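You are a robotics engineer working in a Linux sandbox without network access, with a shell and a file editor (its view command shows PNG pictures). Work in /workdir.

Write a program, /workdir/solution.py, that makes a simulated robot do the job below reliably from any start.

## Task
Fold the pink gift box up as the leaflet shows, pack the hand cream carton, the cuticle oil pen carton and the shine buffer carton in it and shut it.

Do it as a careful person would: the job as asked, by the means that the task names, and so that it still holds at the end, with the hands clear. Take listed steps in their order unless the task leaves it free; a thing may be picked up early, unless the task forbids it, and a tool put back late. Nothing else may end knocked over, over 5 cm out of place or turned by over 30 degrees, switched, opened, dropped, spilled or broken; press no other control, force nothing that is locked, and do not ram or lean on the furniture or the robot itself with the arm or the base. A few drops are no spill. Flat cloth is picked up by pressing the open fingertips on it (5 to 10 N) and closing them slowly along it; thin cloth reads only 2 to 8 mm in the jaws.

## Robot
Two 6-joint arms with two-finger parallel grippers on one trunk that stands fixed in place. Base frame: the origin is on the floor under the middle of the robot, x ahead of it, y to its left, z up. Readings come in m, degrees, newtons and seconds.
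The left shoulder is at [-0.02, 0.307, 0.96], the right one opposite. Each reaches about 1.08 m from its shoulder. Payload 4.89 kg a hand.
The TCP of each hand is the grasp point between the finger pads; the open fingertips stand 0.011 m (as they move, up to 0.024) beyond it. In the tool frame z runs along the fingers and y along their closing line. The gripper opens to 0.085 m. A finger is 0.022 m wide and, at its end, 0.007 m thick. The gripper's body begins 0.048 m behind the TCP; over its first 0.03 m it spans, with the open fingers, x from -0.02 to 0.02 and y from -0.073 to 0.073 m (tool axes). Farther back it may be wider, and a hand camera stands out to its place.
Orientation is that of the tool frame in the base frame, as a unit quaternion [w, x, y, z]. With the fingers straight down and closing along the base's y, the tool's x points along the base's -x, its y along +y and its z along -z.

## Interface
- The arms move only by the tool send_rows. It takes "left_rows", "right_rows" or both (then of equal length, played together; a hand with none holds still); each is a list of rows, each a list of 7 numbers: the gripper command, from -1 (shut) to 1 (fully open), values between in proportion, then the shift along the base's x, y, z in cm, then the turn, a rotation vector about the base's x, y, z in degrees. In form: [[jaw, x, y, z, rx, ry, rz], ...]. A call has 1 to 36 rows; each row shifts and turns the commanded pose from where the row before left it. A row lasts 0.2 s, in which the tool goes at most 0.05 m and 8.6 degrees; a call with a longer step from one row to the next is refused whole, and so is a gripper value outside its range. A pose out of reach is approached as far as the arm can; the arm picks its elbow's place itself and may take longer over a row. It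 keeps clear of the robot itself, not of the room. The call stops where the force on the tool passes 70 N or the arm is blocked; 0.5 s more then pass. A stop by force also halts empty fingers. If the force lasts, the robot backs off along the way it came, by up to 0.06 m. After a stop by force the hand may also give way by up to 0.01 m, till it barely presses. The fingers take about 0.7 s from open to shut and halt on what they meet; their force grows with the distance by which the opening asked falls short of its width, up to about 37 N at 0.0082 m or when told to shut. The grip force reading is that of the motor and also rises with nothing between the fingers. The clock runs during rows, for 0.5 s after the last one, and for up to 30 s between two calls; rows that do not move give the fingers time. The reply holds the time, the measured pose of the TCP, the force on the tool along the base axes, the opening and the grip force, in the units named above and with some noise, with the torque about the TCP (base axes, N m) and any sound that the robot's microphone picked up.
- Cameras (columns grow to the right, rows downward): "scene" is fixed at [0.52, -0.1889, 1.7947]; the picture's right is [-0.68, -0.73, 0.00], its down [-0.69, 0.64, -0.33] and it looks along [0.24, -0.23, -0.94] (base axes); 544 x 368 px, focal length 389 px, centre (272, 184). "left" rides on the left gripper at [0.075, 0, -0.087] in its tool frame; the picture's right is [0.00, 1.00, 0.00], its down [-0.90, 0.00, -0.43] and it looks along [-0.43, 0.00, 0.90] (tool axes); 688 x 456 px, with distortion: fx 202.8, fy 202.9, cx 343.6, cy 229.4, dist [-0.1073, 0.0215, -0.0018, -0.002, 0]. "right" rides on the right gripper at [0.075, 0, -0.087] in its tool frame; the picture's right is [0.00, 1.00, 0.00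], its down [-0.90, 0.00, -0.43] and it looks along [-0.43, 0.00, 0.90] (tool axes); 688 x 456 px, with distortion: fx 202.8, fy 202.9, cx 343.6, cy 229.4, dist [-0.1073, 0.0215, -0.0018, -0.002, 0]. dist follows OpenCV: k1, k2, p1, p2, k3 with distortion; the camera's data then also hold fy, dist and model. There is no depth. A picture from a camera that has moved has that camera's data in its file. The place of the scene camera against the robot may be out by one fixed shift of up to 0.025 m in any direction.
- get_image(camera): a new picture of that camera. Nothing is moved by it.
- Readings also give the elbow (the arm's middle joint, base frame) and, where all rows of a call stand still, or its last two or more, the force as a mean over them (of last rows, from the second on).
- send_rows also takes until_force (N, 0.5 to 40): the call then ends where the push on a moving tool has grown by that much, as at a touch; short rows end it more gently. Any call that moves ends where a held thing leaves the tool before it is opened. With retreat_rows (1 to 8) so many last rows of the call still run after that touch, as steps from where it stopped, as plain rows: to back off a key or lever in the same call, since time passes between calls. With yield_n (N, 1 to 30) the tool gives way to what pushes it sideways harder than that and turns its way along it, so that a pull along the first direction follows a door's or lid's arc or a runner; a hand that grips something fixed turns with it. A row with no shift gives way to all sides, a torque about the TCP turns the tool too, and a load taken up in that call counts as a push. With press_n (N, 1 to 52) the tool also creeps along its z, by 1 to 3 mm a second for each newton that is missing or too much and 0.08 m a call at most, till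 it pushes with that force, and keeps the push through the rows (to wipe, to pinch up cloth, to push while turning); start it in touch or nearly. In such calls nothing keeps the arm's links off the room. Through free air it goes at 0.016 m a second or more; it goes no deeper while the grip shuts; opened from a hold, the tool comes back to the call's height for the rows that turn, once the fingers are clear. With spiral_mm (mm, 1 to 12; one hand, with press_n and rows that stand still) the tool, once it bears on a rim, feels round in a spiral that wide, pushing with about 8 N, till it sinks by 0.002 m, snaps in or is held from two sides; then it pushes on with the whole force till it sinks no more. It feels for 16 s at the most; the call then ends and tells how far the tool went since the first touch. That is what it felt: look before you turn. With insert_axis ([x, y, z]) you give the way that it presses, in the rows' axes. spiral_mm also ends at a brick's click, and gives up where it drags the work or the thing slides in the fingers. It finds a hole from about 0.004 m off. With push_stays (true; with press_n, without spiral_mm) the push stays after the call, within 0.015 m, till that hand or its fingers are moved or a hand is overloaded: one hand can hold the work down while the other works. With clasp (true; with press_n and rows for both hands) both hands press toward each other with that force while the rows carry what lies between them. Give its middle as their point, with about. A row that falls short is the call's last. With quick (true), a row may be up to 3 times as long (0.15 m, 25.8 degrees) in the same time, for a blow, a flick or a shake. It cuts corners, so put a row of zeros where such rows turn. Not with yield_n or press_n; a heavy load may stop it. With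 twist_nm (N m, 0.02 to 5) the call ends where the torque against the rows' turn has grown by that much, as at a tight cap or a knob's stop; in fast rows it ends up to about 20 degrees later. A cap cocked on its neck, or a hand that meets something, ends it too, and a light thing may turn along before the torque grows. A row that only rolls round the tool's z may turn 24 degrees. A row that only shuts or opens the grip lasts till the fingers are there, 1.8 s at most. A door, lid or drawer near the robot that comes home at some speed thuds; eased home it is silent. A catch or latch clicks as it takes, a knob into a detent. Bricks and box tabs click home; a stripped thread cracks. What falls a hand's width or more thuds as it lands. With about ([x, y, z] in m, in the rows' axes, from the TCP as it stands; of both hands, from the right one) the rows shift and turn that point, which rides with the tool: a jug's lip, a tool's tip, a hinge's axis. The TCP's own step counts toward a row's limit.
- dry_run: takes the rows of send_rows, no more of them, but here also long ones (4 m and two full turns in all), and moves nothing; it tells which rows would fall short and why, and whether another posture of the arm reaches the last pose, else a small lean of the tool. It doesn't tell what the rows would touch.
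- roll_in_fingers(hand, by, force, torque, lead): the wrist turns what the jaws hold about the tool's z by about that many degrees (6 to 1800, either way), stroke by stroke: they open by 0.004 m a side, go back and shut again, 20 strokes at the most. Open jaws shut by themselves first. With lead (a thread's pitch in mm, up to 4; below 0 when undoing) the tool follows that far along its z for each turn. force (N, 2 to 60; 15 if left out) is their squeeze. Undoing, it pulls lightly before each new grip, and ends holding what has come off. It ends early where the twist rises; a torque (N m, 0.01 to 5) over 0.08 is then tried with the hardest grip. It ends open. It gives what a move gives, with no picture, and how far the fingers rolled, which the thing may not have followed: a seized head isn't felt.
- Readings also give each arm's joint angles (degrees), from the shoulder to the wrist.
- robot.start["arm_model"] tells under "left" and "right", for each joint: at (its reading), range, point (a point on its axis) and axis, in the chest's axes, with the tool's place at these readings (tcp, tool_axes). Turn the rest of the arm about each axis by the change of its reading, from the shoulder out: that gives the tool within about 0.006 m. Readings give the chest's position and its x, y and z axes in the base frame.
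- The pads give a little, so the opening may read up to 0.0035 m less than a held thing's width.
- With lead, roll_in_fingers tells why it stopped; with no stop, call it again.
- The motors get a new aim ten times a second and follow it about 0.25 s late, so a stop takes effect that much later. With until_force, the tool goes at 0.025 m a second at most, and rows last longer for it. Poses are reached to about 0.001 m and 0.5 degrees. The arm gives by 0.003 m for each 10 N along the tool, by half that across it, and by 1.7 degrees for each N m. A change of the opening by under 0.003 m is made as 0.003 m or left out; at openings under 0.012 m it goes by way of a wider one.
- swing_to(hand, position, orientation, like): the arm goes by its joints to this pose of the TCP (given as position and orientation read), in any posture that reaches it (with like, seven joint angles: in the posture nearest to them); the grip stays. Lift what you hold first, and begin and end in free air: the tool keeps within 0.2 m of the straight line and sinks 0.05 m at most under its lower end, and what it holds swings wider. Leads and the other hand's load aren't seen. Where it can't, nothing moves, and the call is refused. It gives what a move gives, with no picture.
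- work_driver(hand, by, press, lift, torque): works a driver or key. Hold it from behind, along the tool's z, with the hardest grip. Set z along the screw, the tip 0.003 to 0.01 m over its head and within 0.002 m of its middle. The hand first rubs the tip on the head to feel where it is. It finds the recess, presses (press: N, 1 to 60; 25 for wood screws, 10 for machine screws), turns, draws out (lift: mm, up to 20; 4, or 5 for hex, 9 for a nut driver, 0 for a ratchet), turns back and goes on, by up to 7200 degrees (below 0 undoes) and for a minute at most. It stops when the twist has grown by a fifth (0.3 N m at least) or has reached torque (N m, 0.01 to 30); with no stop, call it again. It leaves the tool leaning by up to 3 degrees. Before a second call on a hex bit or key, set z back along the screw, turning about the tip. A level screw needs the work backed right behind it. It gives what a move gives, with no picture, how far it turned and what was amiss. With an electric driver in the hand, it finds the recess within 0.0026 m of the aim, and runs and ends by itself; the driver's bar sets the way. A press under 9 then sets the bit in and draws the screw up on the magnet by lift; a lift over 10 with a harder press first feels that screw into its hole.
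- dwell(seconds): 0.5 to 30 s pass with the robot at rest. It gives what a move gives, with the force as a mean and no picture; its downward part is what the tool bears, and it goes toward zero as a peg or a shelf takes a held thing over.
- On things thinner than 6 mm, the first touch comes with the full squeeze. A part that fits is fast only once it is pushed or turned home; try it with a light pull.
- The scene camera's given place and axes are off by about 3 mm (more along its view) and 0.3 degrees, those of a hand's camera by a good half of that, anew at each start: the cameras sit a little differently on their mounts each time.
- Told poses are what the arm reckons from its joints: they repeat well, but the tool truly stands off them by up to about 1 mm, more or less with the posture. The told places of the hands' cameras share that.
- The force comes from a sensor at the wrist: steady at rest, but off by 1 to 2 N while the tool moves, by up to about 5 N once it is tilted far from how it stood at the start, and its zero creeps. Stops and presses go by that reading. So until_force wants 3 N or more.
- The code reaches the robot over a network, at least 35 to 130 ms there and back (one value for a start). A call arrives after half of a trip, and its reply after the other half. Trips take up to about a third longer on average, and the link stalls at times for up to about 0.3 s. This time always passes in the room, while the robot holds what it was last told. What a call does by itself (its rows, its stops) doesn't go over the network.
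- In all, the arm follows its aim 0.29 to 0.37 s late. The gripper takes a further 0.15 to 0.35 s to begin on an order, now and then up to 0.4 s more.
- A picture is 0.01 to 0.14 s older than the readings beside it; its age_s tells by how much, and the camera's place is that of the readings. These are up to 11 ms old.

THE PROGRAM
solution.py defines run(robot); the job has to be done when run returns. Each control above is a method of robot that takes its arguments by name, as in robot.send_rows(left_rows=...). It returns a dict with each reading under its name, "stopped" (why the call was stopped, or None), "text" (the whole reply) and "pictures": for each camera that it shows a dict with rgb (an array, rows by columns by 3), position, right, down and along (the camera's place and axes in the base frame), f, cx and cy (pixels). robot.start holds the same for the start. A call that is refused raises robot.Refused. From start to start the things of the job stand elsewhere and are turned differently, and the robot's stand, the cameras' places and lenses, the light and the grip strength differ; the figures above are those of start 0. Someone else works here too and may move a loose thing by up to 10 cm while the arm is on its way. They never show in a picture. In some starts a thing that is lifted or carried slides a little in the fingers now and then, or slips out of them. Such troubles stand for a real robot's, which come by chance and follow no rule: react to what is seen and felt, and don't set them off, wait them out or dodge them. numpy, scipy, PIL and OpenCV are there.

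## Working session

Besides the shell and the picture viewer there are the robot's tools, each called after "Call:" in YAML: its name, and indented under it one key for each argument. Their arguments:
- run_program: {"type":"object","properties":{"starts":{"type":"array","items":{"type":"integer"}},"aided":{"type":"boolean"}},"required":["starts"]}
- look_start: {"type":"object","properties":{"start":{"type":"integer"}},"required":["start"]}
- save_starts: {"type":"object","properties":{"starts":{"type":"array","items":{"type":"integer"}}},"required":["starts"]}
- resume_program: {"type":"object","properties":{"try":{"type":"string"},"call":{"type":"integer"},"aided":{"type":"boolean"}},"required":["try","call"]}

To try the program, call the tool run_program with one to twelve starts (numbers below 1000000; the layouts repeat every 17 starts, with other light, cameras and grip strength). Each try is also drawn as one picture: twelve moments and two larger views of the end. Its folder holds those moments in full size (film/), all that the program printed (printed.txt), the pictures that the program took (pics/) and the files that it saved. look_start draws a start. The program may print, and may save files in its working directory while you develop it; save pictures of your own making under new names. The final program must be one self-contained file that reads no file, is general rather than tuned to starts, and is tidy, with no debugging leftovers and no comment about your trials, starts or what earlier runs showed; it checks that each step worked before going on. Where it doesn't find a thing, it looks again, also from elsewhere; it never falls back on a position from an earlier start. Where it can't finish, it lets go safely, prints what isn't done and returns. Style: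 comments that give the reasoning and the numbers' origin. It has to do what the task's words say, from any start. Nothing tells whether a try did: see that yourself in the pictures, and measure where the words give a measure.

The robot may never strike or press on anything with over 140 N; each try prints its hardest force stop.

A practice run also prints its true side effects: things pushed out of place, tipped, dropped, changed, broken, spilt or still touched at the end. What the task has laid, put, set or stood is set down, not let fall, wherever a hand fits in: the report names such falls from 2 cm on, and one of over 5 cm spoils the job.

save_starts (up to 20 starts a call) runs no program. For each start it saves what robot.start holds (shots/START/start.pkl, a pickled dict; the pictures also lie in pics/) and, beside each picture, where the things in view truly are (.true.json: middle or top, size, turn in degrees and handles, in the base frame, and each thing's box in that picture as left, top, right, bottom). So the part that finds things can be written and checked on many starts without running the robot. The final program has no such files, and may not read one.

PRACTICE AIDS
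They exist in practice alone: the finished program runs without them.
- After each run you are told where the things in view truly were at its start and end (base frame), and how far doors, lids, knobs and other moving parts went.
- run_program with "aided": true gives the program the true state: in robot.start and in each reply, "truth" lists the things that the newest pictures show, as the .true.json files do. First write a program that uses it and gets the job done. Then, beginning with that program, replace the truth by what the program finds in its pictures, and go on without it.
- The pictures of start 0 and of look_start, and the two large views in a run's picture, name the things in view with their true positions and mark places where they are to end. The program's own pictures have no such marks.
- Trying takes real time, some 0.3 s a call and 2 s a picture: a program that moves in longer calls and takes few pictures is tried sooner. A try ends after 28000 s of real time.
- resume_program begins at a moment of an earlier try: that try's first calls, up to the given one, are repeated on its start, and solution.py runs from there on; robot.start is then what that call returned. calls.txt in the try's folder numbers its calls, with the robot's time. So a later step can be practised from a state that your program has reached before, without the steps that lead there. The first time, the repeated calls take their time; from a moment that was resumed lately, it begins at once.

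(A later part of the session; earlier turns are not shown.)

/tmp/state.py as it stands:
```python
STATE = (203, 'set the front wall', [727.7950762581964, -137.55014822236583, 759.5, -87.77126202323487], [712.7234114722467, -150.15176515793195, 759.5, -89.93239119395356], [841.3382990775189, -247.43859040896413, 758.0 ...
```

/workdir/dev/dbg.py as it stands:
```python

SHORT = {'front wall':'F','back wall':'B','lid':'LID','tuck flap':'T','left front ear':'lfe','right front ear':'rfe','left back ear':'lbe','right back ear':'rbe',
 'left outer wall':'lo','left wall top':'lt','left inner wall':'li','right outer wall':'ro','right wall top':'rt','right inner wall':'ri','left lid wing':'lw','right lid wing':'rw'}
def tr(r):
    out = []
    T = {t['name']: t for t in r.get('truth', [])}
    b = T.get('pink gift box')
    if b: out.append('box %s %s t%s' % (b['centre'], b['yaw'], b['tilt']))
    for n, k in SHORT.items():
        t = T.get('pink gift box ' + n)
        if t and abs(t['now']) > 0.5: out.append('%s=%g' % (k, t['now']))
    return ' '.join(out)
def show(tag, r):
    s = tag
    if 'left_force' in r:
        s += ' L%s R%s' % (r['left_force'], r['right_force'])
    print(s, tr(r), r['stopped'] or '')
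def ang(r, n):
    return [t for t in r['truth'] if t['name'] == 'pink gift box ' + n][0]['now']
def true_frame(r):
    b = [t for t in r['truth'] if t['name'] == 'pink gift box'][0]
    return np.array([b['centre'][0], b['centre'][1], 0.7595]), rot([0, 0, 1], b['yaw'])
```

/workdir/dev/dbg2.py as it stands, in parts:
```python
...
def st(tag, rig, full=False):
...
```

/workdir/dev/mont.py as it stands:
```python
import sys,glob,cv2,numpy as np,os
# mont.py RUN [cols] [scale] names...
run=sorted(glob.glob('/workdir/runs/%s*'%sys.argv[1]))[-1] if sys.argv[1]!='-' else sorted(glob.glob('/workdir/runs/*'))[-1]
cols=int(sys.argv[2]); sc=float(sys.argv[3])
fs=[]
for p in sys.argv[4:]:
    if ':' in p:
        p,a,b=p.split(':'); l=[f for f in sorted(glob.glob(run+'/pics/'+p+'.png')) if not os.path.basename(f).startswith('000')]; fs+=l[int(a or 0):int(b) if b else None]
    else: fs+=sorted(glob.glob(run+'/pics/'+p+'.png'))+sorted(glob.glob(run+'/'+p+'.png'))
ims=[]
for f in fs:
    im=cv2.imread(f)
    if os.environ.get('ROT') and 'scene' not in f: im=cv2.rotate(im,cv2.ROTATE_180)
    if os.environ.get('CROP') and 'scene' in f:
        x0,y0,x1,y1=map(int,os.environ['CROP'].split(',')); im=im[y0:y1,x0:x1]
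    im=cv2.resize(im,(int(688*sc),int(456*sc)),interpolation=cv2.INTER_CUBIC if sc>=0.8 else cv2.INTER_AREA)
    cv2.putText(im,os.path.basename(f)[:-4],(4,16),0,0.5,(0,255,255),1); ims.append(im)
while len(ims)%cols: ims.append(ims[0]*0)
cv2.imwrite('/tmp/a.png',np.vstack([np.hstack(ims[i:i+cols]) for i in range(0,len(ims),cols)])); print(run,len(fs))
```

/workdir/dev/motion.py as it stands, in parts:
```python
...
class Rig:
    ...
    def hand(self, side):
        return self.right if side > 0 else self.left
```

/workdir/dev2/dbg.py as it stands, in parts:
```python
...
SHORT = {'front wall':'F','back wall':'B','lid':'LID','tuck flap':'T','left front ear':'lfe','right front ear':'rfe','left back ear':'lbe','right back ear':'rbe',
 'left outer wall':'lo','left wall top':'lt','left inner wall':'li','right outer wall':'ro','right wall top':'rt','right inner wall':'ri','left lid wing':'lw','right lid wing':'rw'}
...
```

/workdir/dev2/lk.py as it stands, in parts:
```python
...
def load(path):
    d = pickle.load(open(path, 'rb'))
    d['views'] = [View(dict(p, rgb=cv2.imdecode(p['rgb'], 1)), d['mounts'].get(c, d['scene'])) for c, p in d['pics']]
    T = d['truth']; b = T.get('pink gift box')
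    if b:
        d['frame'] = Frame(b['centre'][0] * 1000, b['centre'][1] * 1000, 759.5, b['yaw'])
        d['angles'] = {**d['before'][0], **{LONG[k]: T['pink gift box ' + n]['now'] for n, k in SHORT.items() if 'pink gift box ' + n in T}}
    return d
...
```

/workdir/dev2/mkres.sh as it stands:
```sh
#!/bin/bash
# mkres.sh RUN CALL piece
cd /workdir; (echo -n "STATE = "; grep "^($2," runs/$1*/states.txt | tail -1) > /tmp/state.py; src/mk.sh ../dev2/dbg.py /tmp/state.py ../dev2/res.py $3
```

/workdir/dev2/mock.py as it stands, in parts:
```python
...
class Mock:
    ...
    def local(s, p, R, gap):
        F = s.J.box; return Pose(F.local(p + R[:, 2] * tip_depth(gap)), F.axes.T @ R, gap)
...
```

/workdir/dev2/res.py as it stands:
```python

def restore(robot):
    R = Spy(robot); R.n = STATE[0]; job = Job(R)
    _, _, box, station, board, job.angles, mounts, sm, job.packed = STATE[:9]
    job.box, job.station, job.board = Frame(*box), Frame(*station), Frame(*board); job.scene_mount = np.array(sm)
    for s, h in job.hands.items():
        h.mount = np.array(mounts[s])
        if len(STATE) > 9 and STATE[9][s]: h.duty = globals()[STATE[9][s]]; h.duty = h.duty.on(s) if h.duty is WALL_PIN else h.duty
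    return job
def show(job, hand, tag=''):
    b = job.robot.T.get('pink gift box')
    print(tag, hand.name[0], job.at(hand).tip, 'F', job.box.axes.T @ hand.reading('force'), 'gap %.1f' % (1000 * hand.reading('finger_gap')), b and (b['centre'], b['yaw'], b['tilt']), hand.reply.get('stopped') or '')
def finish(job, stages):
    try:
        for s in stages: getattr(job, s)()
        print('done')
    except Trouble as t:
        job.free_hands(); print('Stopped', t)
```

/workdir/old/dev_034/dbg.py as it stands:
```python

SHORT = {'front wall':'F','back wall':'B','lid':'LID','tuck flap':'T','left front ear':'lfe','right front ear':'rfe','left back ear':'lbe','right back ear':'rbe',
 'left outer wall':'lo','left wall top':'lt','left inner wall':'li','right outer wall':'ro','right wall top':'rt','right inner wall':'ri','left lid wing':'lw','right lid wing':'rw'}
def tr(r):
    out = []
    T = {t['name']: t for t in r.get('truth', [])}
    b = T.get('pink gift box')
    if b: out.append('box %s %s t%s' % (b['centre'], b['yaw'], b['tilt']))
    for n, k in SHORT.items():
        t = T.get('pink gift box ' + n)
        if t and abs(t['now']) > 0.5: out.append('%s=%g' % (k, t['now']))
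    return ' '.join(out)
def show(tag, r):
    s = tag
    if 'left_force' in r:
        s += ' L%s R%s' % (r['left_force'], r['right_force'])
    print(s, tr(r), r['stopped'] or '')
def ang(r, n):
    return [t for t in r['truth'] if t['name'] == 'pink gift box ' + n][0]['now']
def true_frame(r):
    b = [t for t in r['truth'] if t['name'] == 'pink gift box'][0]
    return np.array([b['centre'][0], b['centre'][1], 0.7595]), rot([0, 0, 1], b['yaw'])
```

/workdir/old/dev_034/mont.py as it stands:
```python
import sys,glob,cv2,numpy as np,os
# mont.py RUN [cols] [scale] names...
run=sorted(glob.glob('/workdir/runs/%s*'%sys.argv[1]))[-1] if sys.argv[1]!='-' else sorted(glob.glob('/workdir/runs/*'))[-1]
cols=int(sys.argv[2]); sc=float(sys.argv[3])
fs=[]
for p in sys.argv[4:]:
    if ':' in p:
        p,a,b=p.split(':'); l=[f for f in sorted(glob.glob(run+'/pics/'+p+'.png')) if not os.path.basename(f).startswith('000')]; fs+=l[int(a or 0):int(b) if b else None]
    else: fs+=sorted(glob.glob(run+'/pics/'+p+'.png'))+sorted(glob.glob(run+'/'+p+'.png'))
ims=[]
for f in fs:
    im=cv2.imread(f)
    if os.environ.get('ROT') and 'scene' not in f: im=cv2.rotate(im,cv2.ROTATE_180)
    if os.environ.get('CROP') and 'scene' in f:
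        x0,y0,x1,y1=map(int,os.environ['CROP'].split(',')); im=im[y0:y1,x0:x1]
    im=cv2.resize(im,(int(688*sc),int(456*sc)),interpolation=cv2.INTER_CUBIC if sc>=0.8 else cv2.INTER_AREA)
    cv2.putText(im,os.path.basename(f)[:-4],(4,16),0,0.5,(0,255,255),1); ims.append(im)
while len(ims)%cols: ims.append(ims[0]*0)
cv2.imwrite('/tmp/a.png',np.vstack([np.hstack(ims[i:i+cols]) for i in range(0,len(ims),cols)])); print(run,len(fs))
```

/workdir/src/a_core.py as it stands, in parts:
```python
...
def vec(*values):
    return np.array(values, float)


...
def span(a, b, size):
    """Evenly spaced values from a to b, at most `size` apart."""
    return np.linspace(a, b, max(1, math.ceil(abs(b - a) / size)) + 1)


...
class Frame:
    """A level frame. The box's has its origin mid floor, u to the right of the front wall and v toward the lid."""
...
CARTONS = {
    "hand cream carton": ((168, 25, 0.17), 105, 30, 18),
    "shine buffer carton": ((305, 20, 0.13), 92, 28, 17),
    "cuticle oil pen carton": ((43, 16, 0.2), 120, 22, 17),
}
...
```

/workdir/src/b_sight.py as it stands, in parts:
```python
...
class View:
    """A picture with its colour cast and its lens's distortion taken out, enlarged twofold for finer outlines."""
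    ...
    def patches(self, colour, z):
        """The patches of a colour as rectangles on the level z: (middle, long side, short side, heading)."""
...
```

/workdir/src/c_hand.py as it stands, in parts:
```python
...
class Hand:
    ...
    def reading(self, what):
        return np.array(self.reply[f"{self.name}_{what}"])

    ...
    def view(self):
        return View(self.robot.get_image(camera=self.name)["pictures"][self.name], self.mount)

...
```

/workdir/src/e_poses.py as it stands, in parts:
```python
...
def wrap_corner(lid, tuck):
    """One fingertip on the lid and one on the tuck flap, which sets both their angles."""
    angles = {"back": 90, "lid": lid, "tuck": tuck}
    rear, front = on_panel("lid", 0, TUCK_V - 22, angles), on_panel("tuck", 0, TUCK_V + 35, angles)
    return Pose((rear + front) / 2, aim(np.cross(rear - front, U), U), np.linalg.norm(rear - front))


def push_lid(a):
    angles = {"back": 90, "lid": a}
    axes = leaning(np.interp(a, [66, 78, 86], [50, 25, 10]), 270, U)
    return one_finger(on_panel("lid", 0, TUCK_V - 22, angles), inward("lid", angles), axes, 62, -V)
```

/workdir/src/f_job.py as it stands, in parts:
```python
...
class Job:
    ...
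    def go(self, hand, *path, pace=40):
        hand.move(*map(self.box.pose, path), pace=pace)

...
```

Call:
run_program:
  starts: [2,5,16]
  aided: true

```text
start 2: the program ran to its end; ended at 898 s after 386 calls; force stops 0; side effects: none; picture: runs/040_start2/film.png
truly, at the start (base frame, m): pink gift box middle [0.765, -0.3, 0.759], turned -90.0 degrees; hand cream carton middle [0.697, -0.027, 0.767], turned 90.0 degrees; pink gift box inside top [0.769, -0.3, 0.761], turned -90.0 degrees; cuticle oil pen carton middle [0.905, -0.545, 0.766], turned -176.0 degrees; shine buffer carton middle [0.868, -0.681, 0.766], turned 173.0 degrees; pink gift box right front ear middle [0.684, -0.407, 0.759], turned to -0.0 degrees (shut 90.0, open 0.0); pink gift box left front ear middle [0.684, -0.193, 0.759], turned to -0.0 degrees (shut 90.0, open 0.0); pink gift box left inner wall middle [0.765, -0.114, 0.759], turned to -0.0 degrees (shut 90.0, open 0.0); pink gift box left wall top middle [0.765, -0.147, 0.759], turned to -0.0 degrees (shut 90.0, open 0.0); pink gift box left outer wall middle [0.765, -0.181, 0.759], turned to 0.0 degrees (shut 90.0, open 0.0); pink gift box right inner wall middle [0.765, -0.486, 0.759], turned to -0.0 degrees (shut 90.0, open 0.0); pink gift box right wall top middle [0.765, -0.453, 0.759], turned to -0.0 degrees (shut 90.0, open 0.0); pink gift box front wall middle [0.683, -0.3, 0.759], turned to 0.0 degrees (shut 90.0, open 0.0); pink gift box right outer wall middle [0.765, -0.419, 0.759], turned to 0.0 degrees (shut 90.0, open 0.0); pink gift box left back ear middle [0.846, -0.193, 0.759], turned to 0.0 degrees (shut 90.0, open 0.0)
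truly, at the end (base frame, m): pink gift box right wall top middle [0.727, -0.239, 0.821], turned to 85.5 degrees (shut 90.0, open 0.0); pink gift box left wall top middle [0.721, -0.069, 0.82], turned to 94.1 degrees (shut 90.0, open 0.0); pink gift box right lid wing middle [0.727, -0.231, 0.798], turned to 88.9 degrees (shut 90.0, open 0.0); pink gift box right outer wall middle [0.728, -0.242, 0.79], turned to 89.6 degrees (shut 90.0, open 0.0); pink gift box right inner wall middle [0.727, -0.235, 0.791], turned to 93.8 degrees (shut 90.0, open 0.0); pink gift box left outer wall middle [0.721, -0.065, 0.79], turned to 89.6 degrees (shut 90.0, open 0.0); pink gift box left lid wing middle [0.722, -0.078, 0.798], turned to 92.2 degrees (shut 90.0, open 0.0); gift board middle [0.846, -0.3, 0.754], turned -90.0 degrees; pink gift box left inner wall middle [0.721, -0.073, 0.79], turned to 85.2 degrees (shut 90.0, open 0.0); pink gift box lid middle [0.725, -0.154, 0.821], turned to 88.6 degrees (shut 90.0, open 0.0); pink gift box tuck flap middle [0.675, -0.156, 0.794], turned to 91.0 degrees (shut 90.0, open 0.0); pink gift box back wall middle [0.775, -0.152, 0.79], turned to 91.1 degrees (shut 90.0, open 0.0); pink gift box front wall middle [0.672, -0.156, 0.79], turned to 89.2 degrees (shut 90.0, open 0.0); gift box leaflet middle [1.192, -0.332, 0.883], turned -90.0 degrees
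truly, parts that move: pink gift box right front ear turns from 90 (shut) to 0 (open) degrees: -0 at the start, -12.2 to 90 on the way, 89.4 at the end; pink gift box left front ear turns from 90 (shut) to 0 (open) degrees: -0 at the start, -12.2 to 90 on the way, 89.4 at the end; pink gift box left inner wall turns from 90 (shut) to 0 (open) degrees: -0 at the start, -0 to 110.4 on the way, 85.2 at the end; pink gift box left wall top turns from 90 (shut) to 0 (open) degrees: -0 at the start, -0.3 to 94.3 on the way, 94.1 at the end; pink gift box left outer wall turns from 90 (shut) to 0 (open) degrees: 0 at the start, 0 to 90.4 on the way, 89.6 at the end; pink gift box right inner wall turns from 90 (shut) to 0 (open) degrees: -0 at the start, -0 to 109.6 on the way, 93.8 at the end; pink gift box right wall top turns from 90 (shut) to 0 (open) degrees: -0 at the start, -0 to 98.3 on the way, 85.5 at the end; pink gift box front wall turns from 90 (shut) to 0 (open) degrees: 0 at the start, -3 to 142.3 on the way, 89.2 at the end
153,-87.7) err(-1,0,0.3) F 35/37
set the back wall #129 t265 (713,-153,-88.3) err(-1,0,-0.3) B 87/88 LID 4/2 lbe 0/-13 rbe 0/-13
set the front wall #137 t299 (719,-153,-86.8) err(-1,0,0.2) F 84/85
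. #142 t307 (719,-152,-86.7) err(-1,1,0.3)
fold the left ears in #153 t345 (719,-154,-86.9) err(0,-0,0.1) F 91/90 B 76/78 lfe 79/82 lbe 85/78
fold the right ears in #167 t390 (718,-151,-86.8) err(-2,2,0.2) B 74/76 rfe 73/83 rbe 72/81
raise the right outer wall #176 t415 (718,-151,-87.0) err(-1,2,-0.0) ro 38/40
raise the left outer wall #191 t455 (719,-155,-87.2) err(0,-1,-0.2) lo 38/38
  heard click #208
lock the left wall #214 t513 (718,-155,-87.6) err(-1,-2,-0.6) B 85/88 lfe 87/89 lbe 88/89 lo 87/90 lt 75/85 li 85/94 ro 38/30
  heard click #230
lock the right wall #236 t564 (718,-153,-87.4) err(-2,0,-0.4) rfe 93/89 rbe 86/89 ro 91/90 rt 102/85 ri 72/94
. #241 t576 (719,-153,-87.3) err(-1,0,-0.3) B 89/89
fold the left wing #251 t609 (721,-157,-87.9) err(0,-4,-0.9) lw 88/96
  stopped stopped in row 20 (right hand): the held thing left the tool; the commanded pose is now the measured one #259
Trying to fold the right wing: the right hand did not get to its place: stopped in row 20 (right hand): the held thing left the tool; the commanded pose is now the measured one.
fold the right wing #267 t651 (721,-152,-87.3) err(-1,1,-0.3) LID 1/-1 lt 75/94 li 85/85 rw 82/89
fold the tuck flap #282 t691 (722,-153,-87.6) err(-0,0,0.4) LID -25/-30 T 53/54
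found hand  [-559. -130.] misfit 0.13 err [-148.  129.]
put hand  {'hand ': 30.6}
pack the hand cream carton #311 t745 (722,-152,-87.5) err(-1,1,0.5) lw 88/92
    hand  [-26.9  32.   10.5] yaw -177 tilt 0
found shine [533. 156.] misfit 0.07 err [ 1. -2.]
put shine {'hand ': 30.6, 'shine': 28.8}
pack the shine buffer carton #336 t785 (723,-153,-87.8) err(-1,1,0.2)
    hand  [-26.8  35.   10.5] yaw -180 tilt 0
    shine [-2.1 -2.9  9.5] yaw 0 tilt 0
found cutic [397. 194.] misfit 0.05 err [ 2. -2.]
put cutic {'hand ': 30.6, 'shine': 28.8, 'cutic': 22.5}
pack the cuticle oil pen carton #361 t822 (723,-153,-87.8) err(-1,1,0.2)
    hand  [-26.8  35.   10.5] yaw -180 tilt 0
    shine [-2.1 -2.9  9.5] yaw 0 tilt 0
    cutic [ -2.  -28.9   9.5] yaw 0 tilt 0
lower the lid #371 t855 (723,-152,-88.0) err(-1,2,-0.0) LID 39/39
shut the lid #383 t888 (724,-154,-87.9) err(0,-0,0.1) LID 104/89 T 87/91
lid 99.6 F 89 B 91 LID 89 T 91 lfe 89 rfe 89 lbe 90 rbe 90 lo 90 lt 94 li 85 ro 90 rt 86 ri 94 lw 92 rw 89
The box is folded, packed and shut.

start 5: the program ran to its end; ended at 915 s after 404 calls; force stops 0; side effects: cuticle oil pen carton was let fall 3 cm into its place; picture: runs/040_start5/film.png
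truly, at the start (base frame, m): pink gift box middle [0.774, -0.352, 0.759], turned -105.0 degrees; hand cream carton middle [0.687, 0.087, 0.767], turned -51.0 degrees; pink gift box inside top [0.778, -0.353, 0.761], turned -105.0 degrees; cuticle oil pen carton middle [0.732, -0.645, 0.766], turned 151.0 degrees; shine buffer carton middle [0.874, -0.678, 0.766], turned -35.0 degrees; pink gift box right front ear middle [0.669, -0.435, 0.759], turned to -0.0 degrees (shut 90.0, open 0.0); pink gift box right inner wall middle [0.726, -0.532, 0.759], turned to -0.0 degrees (shut 90.0, open 0.0); pink gift box right wall top middle [0.735, -0.5, 0.759], turned to -0.0 degrees (shut 90.0, open 0.0); pink gift box left front ear middle [0.724, -0.227, 0.759], turned to -0.0 degrees (shut 90.0, open 0.0); pink gift box right outer wall middle [0.744, -0.467, 0.759], turned to 0.0 degrees (shut 90.0, open 0.0)
truly, at the end (base frame, m): pink gift box right wall top middle [0.739, -0.235, 0.821], turned to 86.1 degrees (shut 90.0, open 0.0); pink gift box left wall top middle [0.73, -0.065, 0.82], turned to 91.1 degrees (shut 90.0, open 0.0); pink gift box right outer wall middle [0.74, -0.239, 0.79], turned to 89.6 degrees (shut 90.0, open 0.0); pink gift box right lid wing middle [0.74, -0.224, 0.796], turned to 96.5 degrees (shut 90.0, open 0.0); pink gift box right inner wall middle [0.739, -0.231, 0.791], turned to 93.2 degrees (shut 90.0, open 0.0); pink gift box left outer wall middle [0.73, -0.062, 0.79], turned to 89.5 degrees (shut 90.0, open 0.0); pink gift box left inner wall middle [0.731, -0.069, 0.791], turned to 88.2 degrees (shut 90.0, open 0.0); pink gift box left lid wing middle [0.732, -0.076, 0.796], turned to 97.3 degrees (shut 90.0, open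 0.0); gift board middle [0.845, -0.29, 0.754], turned -92.0 degrees; pink gift box lid middle [0.735, -0.15, 0.818], turned to 91.5 degrees (shut 90.0, open 0.0); pink gift box front wall middle [0.683, -0.153, 0.79], turned to 89.3 degrees (shut 90.0, open 0.0); pink gift box tuck flap middle [0.686, -0.153, 0.789], turned to 88.1 degrees (shut 90.0, open 0.0); pink gift box back wall middle [0.786, -0.147, 0.79], turned to 91.1 degrees (shut 90.0, open 0.0)
truly, parts that move: pink gift box right front ear turns from 90 (shut) to 0 (open) degrees: -0 at the start, -11.7 to 90 on the way, 89.4 at the end; pink gift box right inner wall turns from 90 (shut) to 0 (open) degrees: -0 at the start, -0 to 98.6 on the way, 93.2 at the end; pink gift box right wall top turns from 90 (shut) to 0 (open) degrees: -0 at the start, -0 to 98.3 on the way, 86.1 at the end; pink gift box left front ear turns from 90 (shut) to 0 (open) degrees: -0 at the start, -11.7 to 90 on the way, 89.4 at the end; pink gift box right outer wall turns from 90 (shut) to 0 (open) degrees: 0 at the start, 0 to 90.4 on the way, 89.6 at the end; pink gift box back wall turns from 90 (shut) to 0 (open) degrees: -0 at the start, -0.3 to 146.4 on the way, 91.1 at the end; pink gift box right back ear turns from 90 (shut) to 0 (open) degrees: 0 at the start, -23.9 to 90 on the way, 89.4 at the end; pink gift box front wall turns from 90 (shut) to 0 (open) degrees: 0 at the start, -2.8 to 142.1 on the way, 89.3 at the end
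's edge #76 t121 (768,-294,-86.1) err(2,1,-0.1)
. #87 t139 (766,-274,-84.2) err(2,1,-0.2)
. #98 t159 (737,-144,-91.9) err(2,2,0.1)
. #107 t176 (726,-152,-86.7) err(2,1,0.3)
. #116 t188 (719,-147,-90.6) err(2,1,0.4)
lift the back wall #133 t234 (721,-143,-88.3) err(3,2,0.7) B 32/32
lift the front wall #142 t256 (721,-143,-88.3) err(2,3,-0.3) F 37/37
set the back wall #157 t314 (721,-143,-89.0) err(3,3,-0.0) B 85/87 LID 4/2 lbe 0/-11 rbe 0/-11
set the front wall #165 t349 (730,-144,-86.4) err(3,2,-0.4) F 84/85
. #170 t356 (728,-146,-86.5) err(1,0,-0.5)
fold the left ears in #181 t391 (729,-148,-86.9) err(1,-1,0.1) F 92/90 B 76/77 lfe 70/83 lbe 90/79
fold the right ears in #195 t434 (733,-143,-86.7) err(3,2,0.3) B 73/74 rfe 90/82 rbe 87/80
raise the right outer wall #204 t460 (732,-143,-86.9) err(2,2,0.1) ro 39/40
raise the left outer wall #219 t499 (734,-147,-87.1) err(1,-2,-0.1) lo 39/39 ro 39/37
  heard click #234
lock the left wall #240 t550 (733,-147,-87.7) err(1,-2,-0.7) B 85/88 lfe 90/89 lbe 90/89 lo 87/90 lt 83/85 li 91/94 ro 39/30
  heard click #256
lock the right wall #262 t601 (737,-145,-87.4) err(4,1,0.6) B 90/89 rfe 91/89 rbe 89/89 ro 95/90 rt 84/86 ri 71/93
. #267 t612 (735,-147,-87.8) err(2,-1,0.2)
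fold the left wing #277 t646 (734,-147,-87.9) err(1,-3,-0.9) LID 1/-1 lw 98/98
fold the right wing #290 t685 (738,-142,-87.3) err(4,2,-0.3) lt 83/91 li 91/88 rw 96/97
fold the tuck flap #302 t714 (738,-143,-87.4) err(3,-0,-0.4) LID -28/-29 T 52/55
found hand  [-427.   16.] misfit 0.04 err [-1. -3.]
put hand  {'hand ': 30.7}
pack the hand cream carton #330 t764 (737,-143,-87.5) err(2,0,-0.5)
    hand  [-0.9  1.1 10.5] yaw 0 tilt 0
found shine [521. 172.] misfit 0.03 err [-2.  6.]
put shine {'hand ': 30.7, 'shine': 28.9}
pack the shine buffer carton #354 t802 (737,-143,-87.4) err(2,-0,-0.4)
    hand  [-0.9  1.1 10.5] yaw 0 tilt 0
    shine [ 4.  -0.2 27.5] yaw -180 tilt 0
found cutic [495.  36.] misfit 0.02 err [5. 3.]
put cutic {'hand ': 30.7, 'shine': 28.9, 'cutic': 22.9}
pack the cuticle oil pen carton #379 t838 (738,-143,-87.5) err(3,0,-0.5)
    hand  [-0.9  1.1 10.5] yaw 0 tilt 0
    shine [ 4.1  1.8 27.5] yaw -180 tilt 0
    cutic [  4.6 -26.3   9.5] yaw 0 tilt 0
lower the lid #389 t872 (739,-140,-86.6) err(4,3,0.4) LID 37/39 T 57/55
shut the lid #401 t905 (737,-151,-87.4) err(2,-1,-0.4) LID 82/92 T 99/88
lid 88.2 F 89 B 91 LID 92 T 88 lfe 89 rfe 89 lbe 90 rbe 89 lo 90 lt 91 li 88 ro 90 rt 86 ri 93 lw 97 rw 96
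The box is folded, packed and shut.

start 16: the program ran to its end; ended at 1058 s after 460 calls; force stops 0; side effects: none; picture: runs/040_start16/film.png
truly, at the start (base frame, m): pink gift box middle [0.825, -0.271, 0.759], turned 21.0 degrees; hand cream carton middle [0.711, 0.099, 0.766], turned 143.0 degrees; pink gift box inside top [0.823, -0.268, 0.761], turned 21.0 degrees; cuticle oil pen carton middle [0.849, -0.711, 0.761], turned -4.0 degrees; shine buffer carton middle [0.719, -0.571, 0.766], turned 120.0 degrees; pink gift box tuck flap middle [0.738, -0.049, 0.759], turned to -0.0 degrees (shut 90.0, open 0.0); pink gift box left lid wing middle [0.673, -0.156, 0.759], turned to 0.0 degrees (shut 90.0, open 0.0); pink gift box left inner wall middle [0.652, -0.339, 0.759], turned to -0.0 degrees (shut 90.0, open 0.0); pink gift box lid middle [0.766, -0.12, 0.759], turned to -0.0 degrees (shut 90.0, open 0.0); pink gift box left wall top middle [0.683, -0.327, 0.759], turned to -0.0 degrees (shut 90.0, open 0.0); pink gift box left front ear middle [0.754, -0.386, 0.759], turned to -0.0 degrees (shut 90.0, open 0.0); pink gift box left back ear middle [0.695, -0.235, 0.759], turned to 0.0 degrees (shut 90.0, open 0.0); pink gift box left outer wall middle [0.714, -0.315, 0.759], turned to -0.0 degrees (shut 90.0, open 0.0); pink gift box back wall middle [0.795, -0.195, 0.759], turned to -0.0 degrees (shut 90.0, open 0.0); pink gift box right lid wing middle [0.858, -0.084, 0.759], turned to 0.0 degrees (shut 90.0, open 0.0)
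truly, at the end (base frame, m): pink gift box middle [0.724, -0.15, 0.759], turned -86.0 degrees; hand cream carton middle [0.759, -0.147, 0.77], turned 94.0 degrees; pink gift box inside top [0.728, -0.15, 0.761], turned -86.0 degrees; cuticle oil pen carton middle [0.698, -0.151, 0.772], turned 94.0 degrees; shine buffer carton middle [0.721, -0.148, 0.769], turned -86.0 degrees; pink gift box left lid wing middle [0.717, -0.076, 0.832], turned to 95.5 degrees (shut 90.0, open 0.0); pink gift box right lid wing middle [0.726, -0.224, 0.832], turned to 98.7 degrees (shut 90.0, open 0.0); pink gift box right wall top middle [0.73, -0.236, 0.821], turned to 89.1 degrees (shut 90.0, open 0.0); pink gift box left wall top middle [0.719, -0.065, 0.82], turned to 91.0 degrees (shut 90.0, open 0.0); pink gift box tuck flap middle [0.668, -0.154, 0.876], turned to 43.6 degrees (shut 90.0, open 0.0); pink gift box left outer wall middle [0.719, -0.062, 0.79], turned to 89.6 degrees (shut 90.0, open 0.0); pink gift box right outer wall middle [0.73, -0.239, 0.79], turned to 89.6 degrees (shut 90.0, open 0.0); gift board middle [0.846, -0.301, 0.754], turned -90.0 degrees; pink gift box lid middle [0.734, -0.15, 0.85], turned to 52.9 degrees (shut 90.0, open 0.0); pink gift box front wall middle [0.673, -0.154, 0.79], turned to 90.7 degrees (shut 90.0, open 0.0); pink gift box back wall middle [0.775, -0.147, 0.79], turned to 90.9 degrees (shut 90.0, open 0.0)
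truly, parts that move: pink gift box tuck flap turns from 90 (shut) to 0 (open) degrees: -0 at the start, -0.3 to 57.3 on the way, 43.6 at the end; pink gift box left lid wing turns from 90 (shut) to 0 (open) degrees: 0 at the start, 0 to 169.4 on the way, 95.5 at the end; pink gift box left inner wall turns from 90 (shut) to 0 (open) degrees: -0 at the start, -0.5 to 110.2 on the way, 88.3 at the end; pink gift box lid turns from 90 (shut) to 0 (open) degrees: -0 at the start, -30.4 to 86.4 on the way, 52.9 at the end; pink gift box left wall top turns from 90 (shut) to 0 (open) degrees: -0 at the start, -0.3 to 92 on the way, 91 at the end; pink gift box left front ear turns from 90 (shut) to 0 (open) degrees: -0 at the start, -9.3 to 90 on the way, 89.8 at the end; pink gift box left back ear turns from 90 (shut) to 0 (open) degrees: 0 at the start, -31.3 to 90 on the way, 89.8 at the end; pink gift box left outer wall turns from 90 (shut) to 0 (open) degrees: -0 at the start, -0 to 90.4 on the way, 89.6 at the end
r(-2,-1,0.3) F 83/84
. #165 t348 (720,-147,-86.7) err(-1,0,0.3)
fold the left ears in #176 t384 (722,-147,-86.9) err(1,-0,0.1) F 89/89 B 78/80 lfe 81/84 lbe 84/78
fold the right ears in #190 t428 (719,-146,-86.6) err(-3,1,0.4) B 74/76 rfe 84/83 rbe 83/81
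raise the right outer wall #199 t454 (720,-145,-86.3) err(-3,2,0.7) ro 37/40
raise the left outer wall #214 t495 (721,-148,-86.7) err(0,-1,0.3) lo 37/38 ro 37/38
  heard click #231
lock the left wall #237 t553 (720,-148,-87.0) err(-1,-1,-1.0) B 85/88 lfe 91/89 lbe 87/89 lo 88/90 lt 89/91 li 85/88 ro 37/30
  heard click #253
lock the right wall #259 t604 (717,-148,-86.9) err(-3,-0,0.1) rfe 92/89 rbe 94/89 ro 87/90 rt 82/89 ri 89/90
. #264 t615 (720,-147,-86.7) err(-0,1,0.3) B 90/89
fold the left wing #274 t648 (722,-148,-87.4) err(1,0,-0.4) lw 107/96
fold the right wing #287 t688 (720,-146,-86.8) err(-2,1,0.2) LID -0/-1 rw 91/99
fold the tuck flap #299 t718 (721,-146,-86.5) err(-1,1,0.5) LID -23/-29 T 51/54
found hand  [-428.   12.] misfit 0.03 err [-3. -2.]
Trying to pack the hand cream carton: the hand cream carton did not come up.
pack the hand cream carton #321 t748 (722,-146,-86.7) err(-0,1,0.3)
found hand  [-334.   62.] misfit 0.01 err [ -3. -10.]
put hand  {'hand ': 30.5}
. #350 t799 (722,-146,-86.7) err(-0,1,0.3)
    hand  [-1.3 33.1 10.5] yaw -180 tilt 0
found shine [416.   6.] misfit 0.03 err [1. 4.]
put shine {'hand ': 30.5, 'shine': 28.6}
pack the shine buffer carton #374 t838 (722,-147,-86.4) err(-1,1,0.6)
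    hand  [-2.2 35.2 10.5] yaw -180 tilt 0
    shine [-3.2 -2.8  9.5] yaw 0 tilt 0
found cutic [552. 132.] misfit 0.01 err [-2.  9.]
put cutic {'hand ': 30.5, 'shine': 28.6, 'cutic': 17.7}
pack the cuticle oil pen carton #399 t878 (722,-147,-86.4) err(-1,1,0.6)
    hand  [-2.2 35.2 10.5] yaw -180 tilt 0
    shine [-3.1 -1.8  9.5] yaw 1 tilt 0
    cutic [ -1.4 -26.   12.5] yaw -179 tilt 90
lower the lid #409 t913 (720,-146,-86.5) err(-3,2,0.5) LID 39/38
shut the lid #421 t946 (722,-150,-86.0) err(-1,0,-0.0) LID 49/51 T 42/43
lid 49.3 F 91 B 91 LID 51 T 43 lfe 90 rfe 89 lbe 90 rbe 89 lo 90 lt 91 li 88 ro 90 rt 89 ri 90 lw 96 rw 99
. #439 t998 (722,-150,-86.0) err(-2,-0,0.0)
lid 51.9 F 90 B 91 LID 52 T 44 lfe 90 rfe 89 lbe 90 rbe 89 lo 90 lt 91 li 88 ro 90 rt 89 ri 90 lw 96 rw 99
. #457 t1048 (723,-150,-85.9) err(-1,-0,0.1) LID 52/53
lid 52.3 F 91 B 91 LID 53 T 44 lfe 90 rfe 89 lbe 90 rbe 89 lo 90 lt 91 li 88 ro 90 rt 89 ri 90 lw 96 rw 99
Stopped: could not shut the lid. Not done: shut the lid.
```

```bash
cd /workdir; head -c 1500 runs/040_start2/printed.txt; echo; head -c 900 runs/040_start5/printed.txt; echo;  head -c 1500 runs/040_start16/printed.txt; echo; grep get_image runs/040_start2/calls.txt | awk '{print $1}' | tr '\n' ' '; echo; ls runs/040_start2/pics/*.png | xargs -n1 basename | tr '\n' ' ' | sed 's/.png//g'
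```

```text
 #6 t5 (764,-300,-90.1) err(-1,0,-0.1)
mount right [ 1.5 -1.  -2.1] [-1. -0. -2.]
. #15 t19 (763,-299,-90.0) err(-2,1,-0.0)
mount left [ 0.1  3.9 -0.7] [ 3. -1. -2.]
. #26 t39 (764,-300,-89.8) err(-1,-0,0.2)
found hand  [-126.  -16.] misfit 0.00 err [0. 3.]
found shine [534. 156.] misfit 0.05 err [ 2. -3.]
found cutic [397. 194.] misfit 0.05 err [ 3. -2.]
found hand  [-558. -133.] misfit 0.11 err [-151.  127.]
move the cuticle oil pen carton aside #48 t69 (764,-300,-89.9) err(-1,-0,0.1)
push the blank to the board's edge #59 t84 (762,-283,-82.6) err(-1,-0,0.4)
. #70 t105 (728,-156,-90.1) err(-1,0,-0.1)
. #79 t119 (721,-151,-94.4) err(-1,0,0.6)
. #88 t132 (713,-156,-89.9) err(-1,-0,0.1)
lift the back wall #105 t178 (713,-152,-87.8) err(-2,1,0.2) B 34/33
lift the front wall #114 t204 (714,-153,-87.7) err(-1,0,0.3) F 35/37
set the back wall #129 t265 (713,-153,-88.3) err(-1,0,-0.3) B 87/88 LID 4/2 lbe 0/-13 rbe 0/-13
set the front wall #137 t299 (719,-153,-86.8) err(-1,0,0.2) F 84/85
. #142 t307 (719,-152,-86.7) err(-1,1,0.3)
fold the left ears in #153 t345 (719,-154,-86.9) err(0,-0,0.1) F 91/90 B 76/78 lfe 79/82 lbe 85/78
fold the right ears in #167 t390 (718,-151,-86.8) err(-2,2,0.2) B 74/76 rfe 73/83 rbe 72/81
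raise the right outer wall #176 t415 (718,-151,-87.0) err(-1,2,-0.0) ro 38/40
raise the left outer wall #191 t455 (719,-155,-87.2) err(0,-1,-0.2) lo 38/38
  heard click #208
lock the left wall #214 t513 (718,-155,-87.6) err(-1,-2,-0.6) B 85/88 lfe 87/89 lbe 88/89 lo 87/
 #6 t6 (776,-350,-104.9) err(2,2,0.1)
. #15 t20 (777,-350,-104.9) err(3,2,0.1)
. #24 t39 (776,-350,-104.9) err(2,2,0.1)
mount right [0. 0. 0.] [0. 0. 0.]
. #33 t58 (776,-350,-104.9) err(2,2,0.1)
mount left [-0.4  0.9 -3.9] [-0.  2.  1.]
. #44 t77 (777,-350,-105.0) err(3,2,0.0)
found hand  [-234.  -39.] misfit 0.00 err [-1.  2.]
found shine [521. 172.] misfit 0.03 err [-1.  6.]
found cutic [495.  35.] misfit 0.01 err [5. 3.]
found hand  [-427.   16.] misfit 0.03 err [-1. -3.]
move the cuticle oil pen carton aside #65 t105 (776,-350,-105.0) err(2,2,0.0)
push the blank to the board's edge #76 t121 (768,-294,-86.1) err(2,1,-0.1)
. #87 t139 (766,-274,-84.2) err(2,1,-0.2)
. #98 t159 (737,-144,-91.9) err(2,2,0.1)
. #107 t176 (726,-152,-86.7) err(2,1,0.3)
. #116 t188 (719,-147,-90.6) err(2,1,0.4)
lift the back wall #133 t234 (721,-143,-88.3) err(3,2,0.7) B 32/32
lift the front wall #142 t256 (72
 #6 t5 (824,-272,21.4) err(-1,-1,0.4)
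mount right [-0.9 -1.1 -3.6] [-1.  2.  0.]
. #15 t19 (823,-270,21.4) err(-2,1,0.4)
mount left [-2.2  1.9 -0.6] [-0.  0. -1.]
. #28 t46 (824,-271,21.5) err(-1,-0,0.5)
found hand  [-245.   -1.] misfit 0.05 err [-0. -5.]
found shine [424.   4.] misfit 0.04 err [-1. -3.]
found cutic [552. 132.] misfit 0.01 err [-2.  9.]
found hand  [-428.   13.] misfit 0.05 err [-3. -2.]
move the cuticle oil pen carton aside #51 t69 (824,-271,21.5) err(-1,-0,0.5)
push the blank to the board's edge #63 t87 (783,-227,-6.3) err(-1,1,-0.3)
. #75 t108 (732,-205,-26.9) err(-2,-0,0.1)
. #87 t128 (773,-224,-47.6) err(-2,-0,0.4)
. #99 t148 (725,-219,-69.1) err(-2,1,-0.1)
. #111 t170 (714,-151,-89.8) err(-2,0,0.2)
lift the back wall #128 t222 (714,-147,-87.4) err(-3,-0,0.6) B 33/33
lift the front wall #137 t247 (715,-147,-87.4) err(-2,-0,0.6) F 36/37
set the back wall #152 t306 (714,-147,-87.9) err(-3,-0,0.1) B 87/89 LID 4/2 lbe 0/-15 rbe 0/-15
set the front wall #160 t341 (719,-148,-86.7) err(-2,-1,0.3) F 83/84
. #165 t348 (720,-147,-86.7) err(-1,0,0.3)
fold the left ears in #176 t384 (722,-147,-86.9) err(1,-0,0.1) F 89/89 B 78/80 lfe 81/84 lbe 84/78
fold the right ears in #190 t428 (719,-146,-86.6) err(-3,1,0.4) B 74/76 rfe 84/83 rbe 83/81
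raise the right outer wall #199 t454 (720,-145,-86.3) err(-3,2,0.7) ro 37/40
raise the left outer wall #214 t495 (721,-148,-86.7) err(0,-1,0.3) lo 37/38 ro 37/38
  heard click #231
lock the left wall #237 t553 (720,-148,-87.0) err(
1 2 5 6 8 10 12 14 15 17 19 21 23 24 25 26 27 28 29 30 31 34 36 46 47 48 50 56 57 58 59 61 67 68 69 70 72 78 79 81 87 88 105 114 129 137 141 142 153 167 176 191 214 236 240 241 251 266 267 281 282 283 286 288 295 303 310 311 312 313 316 318 325 332 335 336 337 338 341 343 350 357 360 361 371 382 383 385 
000_left 000_right 000_scene 001_scene 002_scene 005_right 006_left 009_right 011_right 014_right 016_right 018_left 020_left 023_left 025_left 028_right 029_left 030_right 031_left 033_scene 034_scene 035_right 036_scene 037_right 040_left 043_left 056_scene 057_right 058_left 060_left 068_right 069_left 070_scene 071_scene 074_left 081_right 082_left 084_scene 085_scene 087_left 095_right 096_left 098_right 105_right 106_left 128_right 139_right 159_right 168_right 173_right 174_left 186_left 202_right 212_right 229_left 254_left 278_right 282_right 283_left 294_left 311_right 312_left 327_right 328_left 329_scene 332_left 334_left 341_left 349_right 357_right 358_left 359_scene 360_right 363_right 365_right 372_right 379_right 382_right 383_left 384_scene 385_right 388_right 390_right 397_right 404_right 407_right 408_left 419_right 431_right 432_left 434_right 
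```

```bash
cd /workdir && python3 dev/mont.py 040_start2 3 0.72 070_scene 329_scene 332_left 334_left 341_left 349_right && cp /tmp/a.png /tmp/b.png; ls runs/040_start5/pics/*.png | xargs -n1 basename | tail -24 | tr '\n' ' ' | sed 's/.png//g'; sed -n 303,331p runs/040_start5/calls.txt | awk '{printf "%s:%s:%s ", $1,$2,substr($4,1,1)}'
```

```text
/workdir/runs/040_start2 6
355_left 362_left 370_right 377_right 378_left 379_scene 382_right 384_right 391_right 398_right 401_right 402_left 403_scene 404_right 407_right 409_right 416_right 423_right 426_right 427_left 438_right 450_right 451_left 453_right 303:718.6:g 304:720.5:s 305:721.6:s 306:721.7:g 307:722.9:s 308:723.0:g 309:724.0:s 310:726.1:s 311:727.4:s 312:729.1:s 313:731.6:s 314:734.7:s 315:734.8:g 316:738.0:s 317:741.3:s 318:742.6:s 319:744.2:s 320:745.9:s 321:749.7:s 322:752.9:s 323:753.0:g 324:754.2:s 325:757.6:s 326:760.0:s 327:762.2:s 328:764.1:s 329:764.4:g 330:764.5:g 331:765.9:g 
```

View /tmp/b.png

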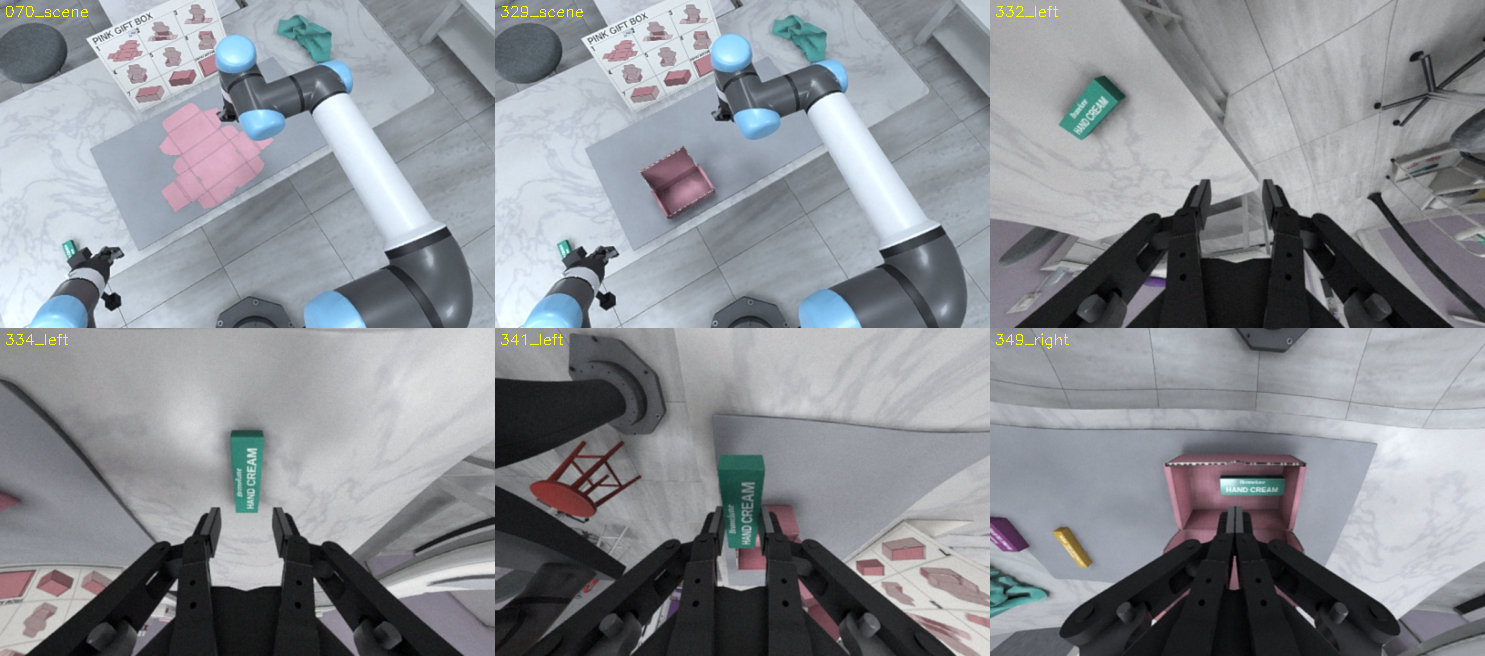

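```bash
cd /workdir && cat >> dev2/lk.py <<'E'
import json, ast
def pic(run, name, mount=None):
    d = glob.glob('/workdir/runs/%s*' % run)[0]; p = json.load(open('%s/pics/%s.json' % (d, name))); p['rgb'] = cv2.imread('%s/pics/%s.png' % (d, name))[..., ::-1]
    S = ast.literal_eval(open(d + '/states.txt').readlines()[-1]); m = S[7] if 'scene' in name else S[6][1 if 'right' in name else -1]
    return View(p, np.array(m) if mount is None else mount), S
E
cat > /tmp/t.py <<'E'
__name__='x'; exec(open('/workdir/dev2/lk.py').read())
for run,nm,name in [('040_start2','341_left','hand cream carton'),('040_start2','372_right','shine buffer carton'),('040_start2','397_right','cuticle oil pen carton'),('040_start5','362_left','hand cream carton'),('040_start5','391_right','shine buffer carton'),('040_start5','416_right','cuticle oil pen carton')]:
    v,S=pic(run,nm); box=Frame(*S[2]); pos,ax=v.told
    # tool from the camera
    M=np.array([[0,1,0],[-0.9,0,-0.43],[-0.43,0,0.9]]).T; R=ax@M.T; tip=pos-R@vec(75,0,-87)+R[:,2]*23.5
    print(run,nm,box.local(tip).round(),[(box.local(m).round(),round(l),round(s)) for m,l,s,h in v.patches(CARTONS[name][0],tip[2]+4) if l>30])
for nm in ('328_left','327_right','329_scene'):
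    v,S=pic('040_start2',nm); st=Frame(*S[3]); print(nm,[(st.local(m).round(),round(l),round(s)) for m,l,s,h in v.patches(CARTONS['hand cream carton'][0],768) if l>30])
v,S=pic('040_start5','370_right'); box=Frame(*S[2]); print([(box.local(m).round(1),round(l),round(s),round(h)) for m,l,s,h in v.patches(CARTONS['hand cream carton'][0],768) if l>30])
E
python3 /tmp/t.py; python3 dev/mont.py 040_start5 3 0.72 362_left 370_right 398_right 391_right 416_right 423_right
```

```text
040_start2 341_left [-193.  -43.  102.] [(array([475., 233., 106.]), 100, 15), (array([-190.,  -41.,  106.]), 126, 42)]
040_start2 372_right [188. -42. 101.] [(array([-7136., -8237.,   105.]), 11152, 619), (array([187., -42., 105.]), 110, 44)]
040_start2 397_right [189. -40. 102.] [(array([ 213., -195.,  106.]), 61, 3), (array([186., -40., 106.]), 144, 38), (array([ 255., -196.,  106.]), 57, 11)]
040_start5 362_left [-199.  -37.  102.] [(array([-198.,  -35.,  106.]), 123, 40)]
040_start5 391_right [182. -39. 101.] [(array([-5502., -6320.,   105.]), 7400, 420), (array([160., -25., 105.]), 41, 7), (array([180., -43., 105.]), 115, 32)]
040_start5 416_right [183. -39. 102.] [(array([ 206., -195.,  106.]), 66, 3), (array([180., -37., 106.]), 145, 41), (array([ 247., -197.,  106.]), 64, 11)]
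328_left [(array([802., 430.,   8.]), 513, 235), (array([-429.,   13.,    8.]), 113, 41)]
327_right [(array([740., 350.,   8.]), 269, 233)]
329_scene [(array([ 226., -604.,    8.]), 63, 26), (array([-559., -130.,    8.]), 123, 40), (array([-425.,   40.,    8.]), 55, 37), (array([357., 141.,   8.]), 46, 29), (array([395., 420.,   8.]), 88, 87), (array([692., 339.,   8.]), 265, 150)]
[(array([665.8, 366.2,   8.5]), 283, 117, 149), (array([-12.1,   4.7,   8.5]), 109, 35, 93)]
/workdir/runs/040_start5 6
```

View /tmp/a.png

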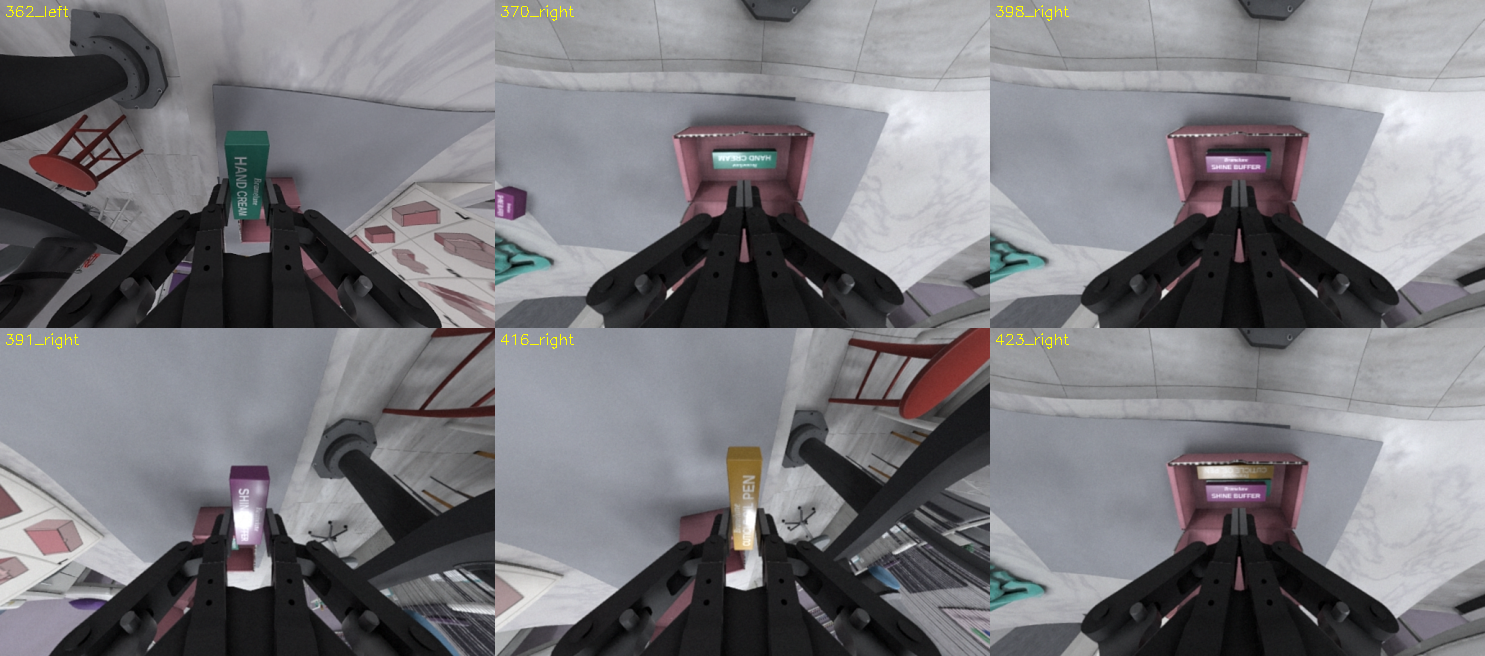

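```bash
cd /workdir && cat >> dev2/res.py <<'E'
def ang(job, *keys):
    job.robot.get_image(camera='scene'); T = job.robot.T; b = T['pink gift box']
    return ' '.join('%s %.0f' % (k, T['pink gift box ' + n]['now']) for n, k in SHORT.items() if k in keys and 'pink gift box ' + n in T) + ' box %s %s' % (b['centre'], b['yaw'])
E
cat > /tmp/x.py <<'E'
def run(robot):
    J = restore(robot); hand = J.right
    path = [wrap_corner(50, a) for a in span(40, 113, 8)] + [wrap_corner(a, 113) for a in span(53, 65, 3)]
    J.go(hand, path[0] + vec(60, 0, 120), path[0] + 70 * Z); J.go(hand, path[0], pace=8)
    def rep(tag):
        J.left.view(); print(tag, ang(J, 'LID', 'T', 'F', 'B'), J.box.axes.T @ hand.reading('force'), 'gap %.1f/%.1f' % (1000 * hand.reading('finger_gap'), hand.gap), 'grip %.0f' % hand.reading('grasp_force'))
    rep('start')
    J.go(hand, *path[:8], pace=5); rep('T91')
    J.go(hand, *path[8:11], pace=5); rep('T113')
    J.go(hand, *path[11:14], pace=5); rep('L59')
    J.go(hand, *path[14:], pace=5); rep('L65')
    for a in (66, 70, 74, 80, 86):
        J.go(hand, push_lid(a), pace=5); rep('push%d' % a)
E
dev2/mkres.sh 040_start16 409 /tmp/x.py
```

```text
1463 ../solution.py
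```

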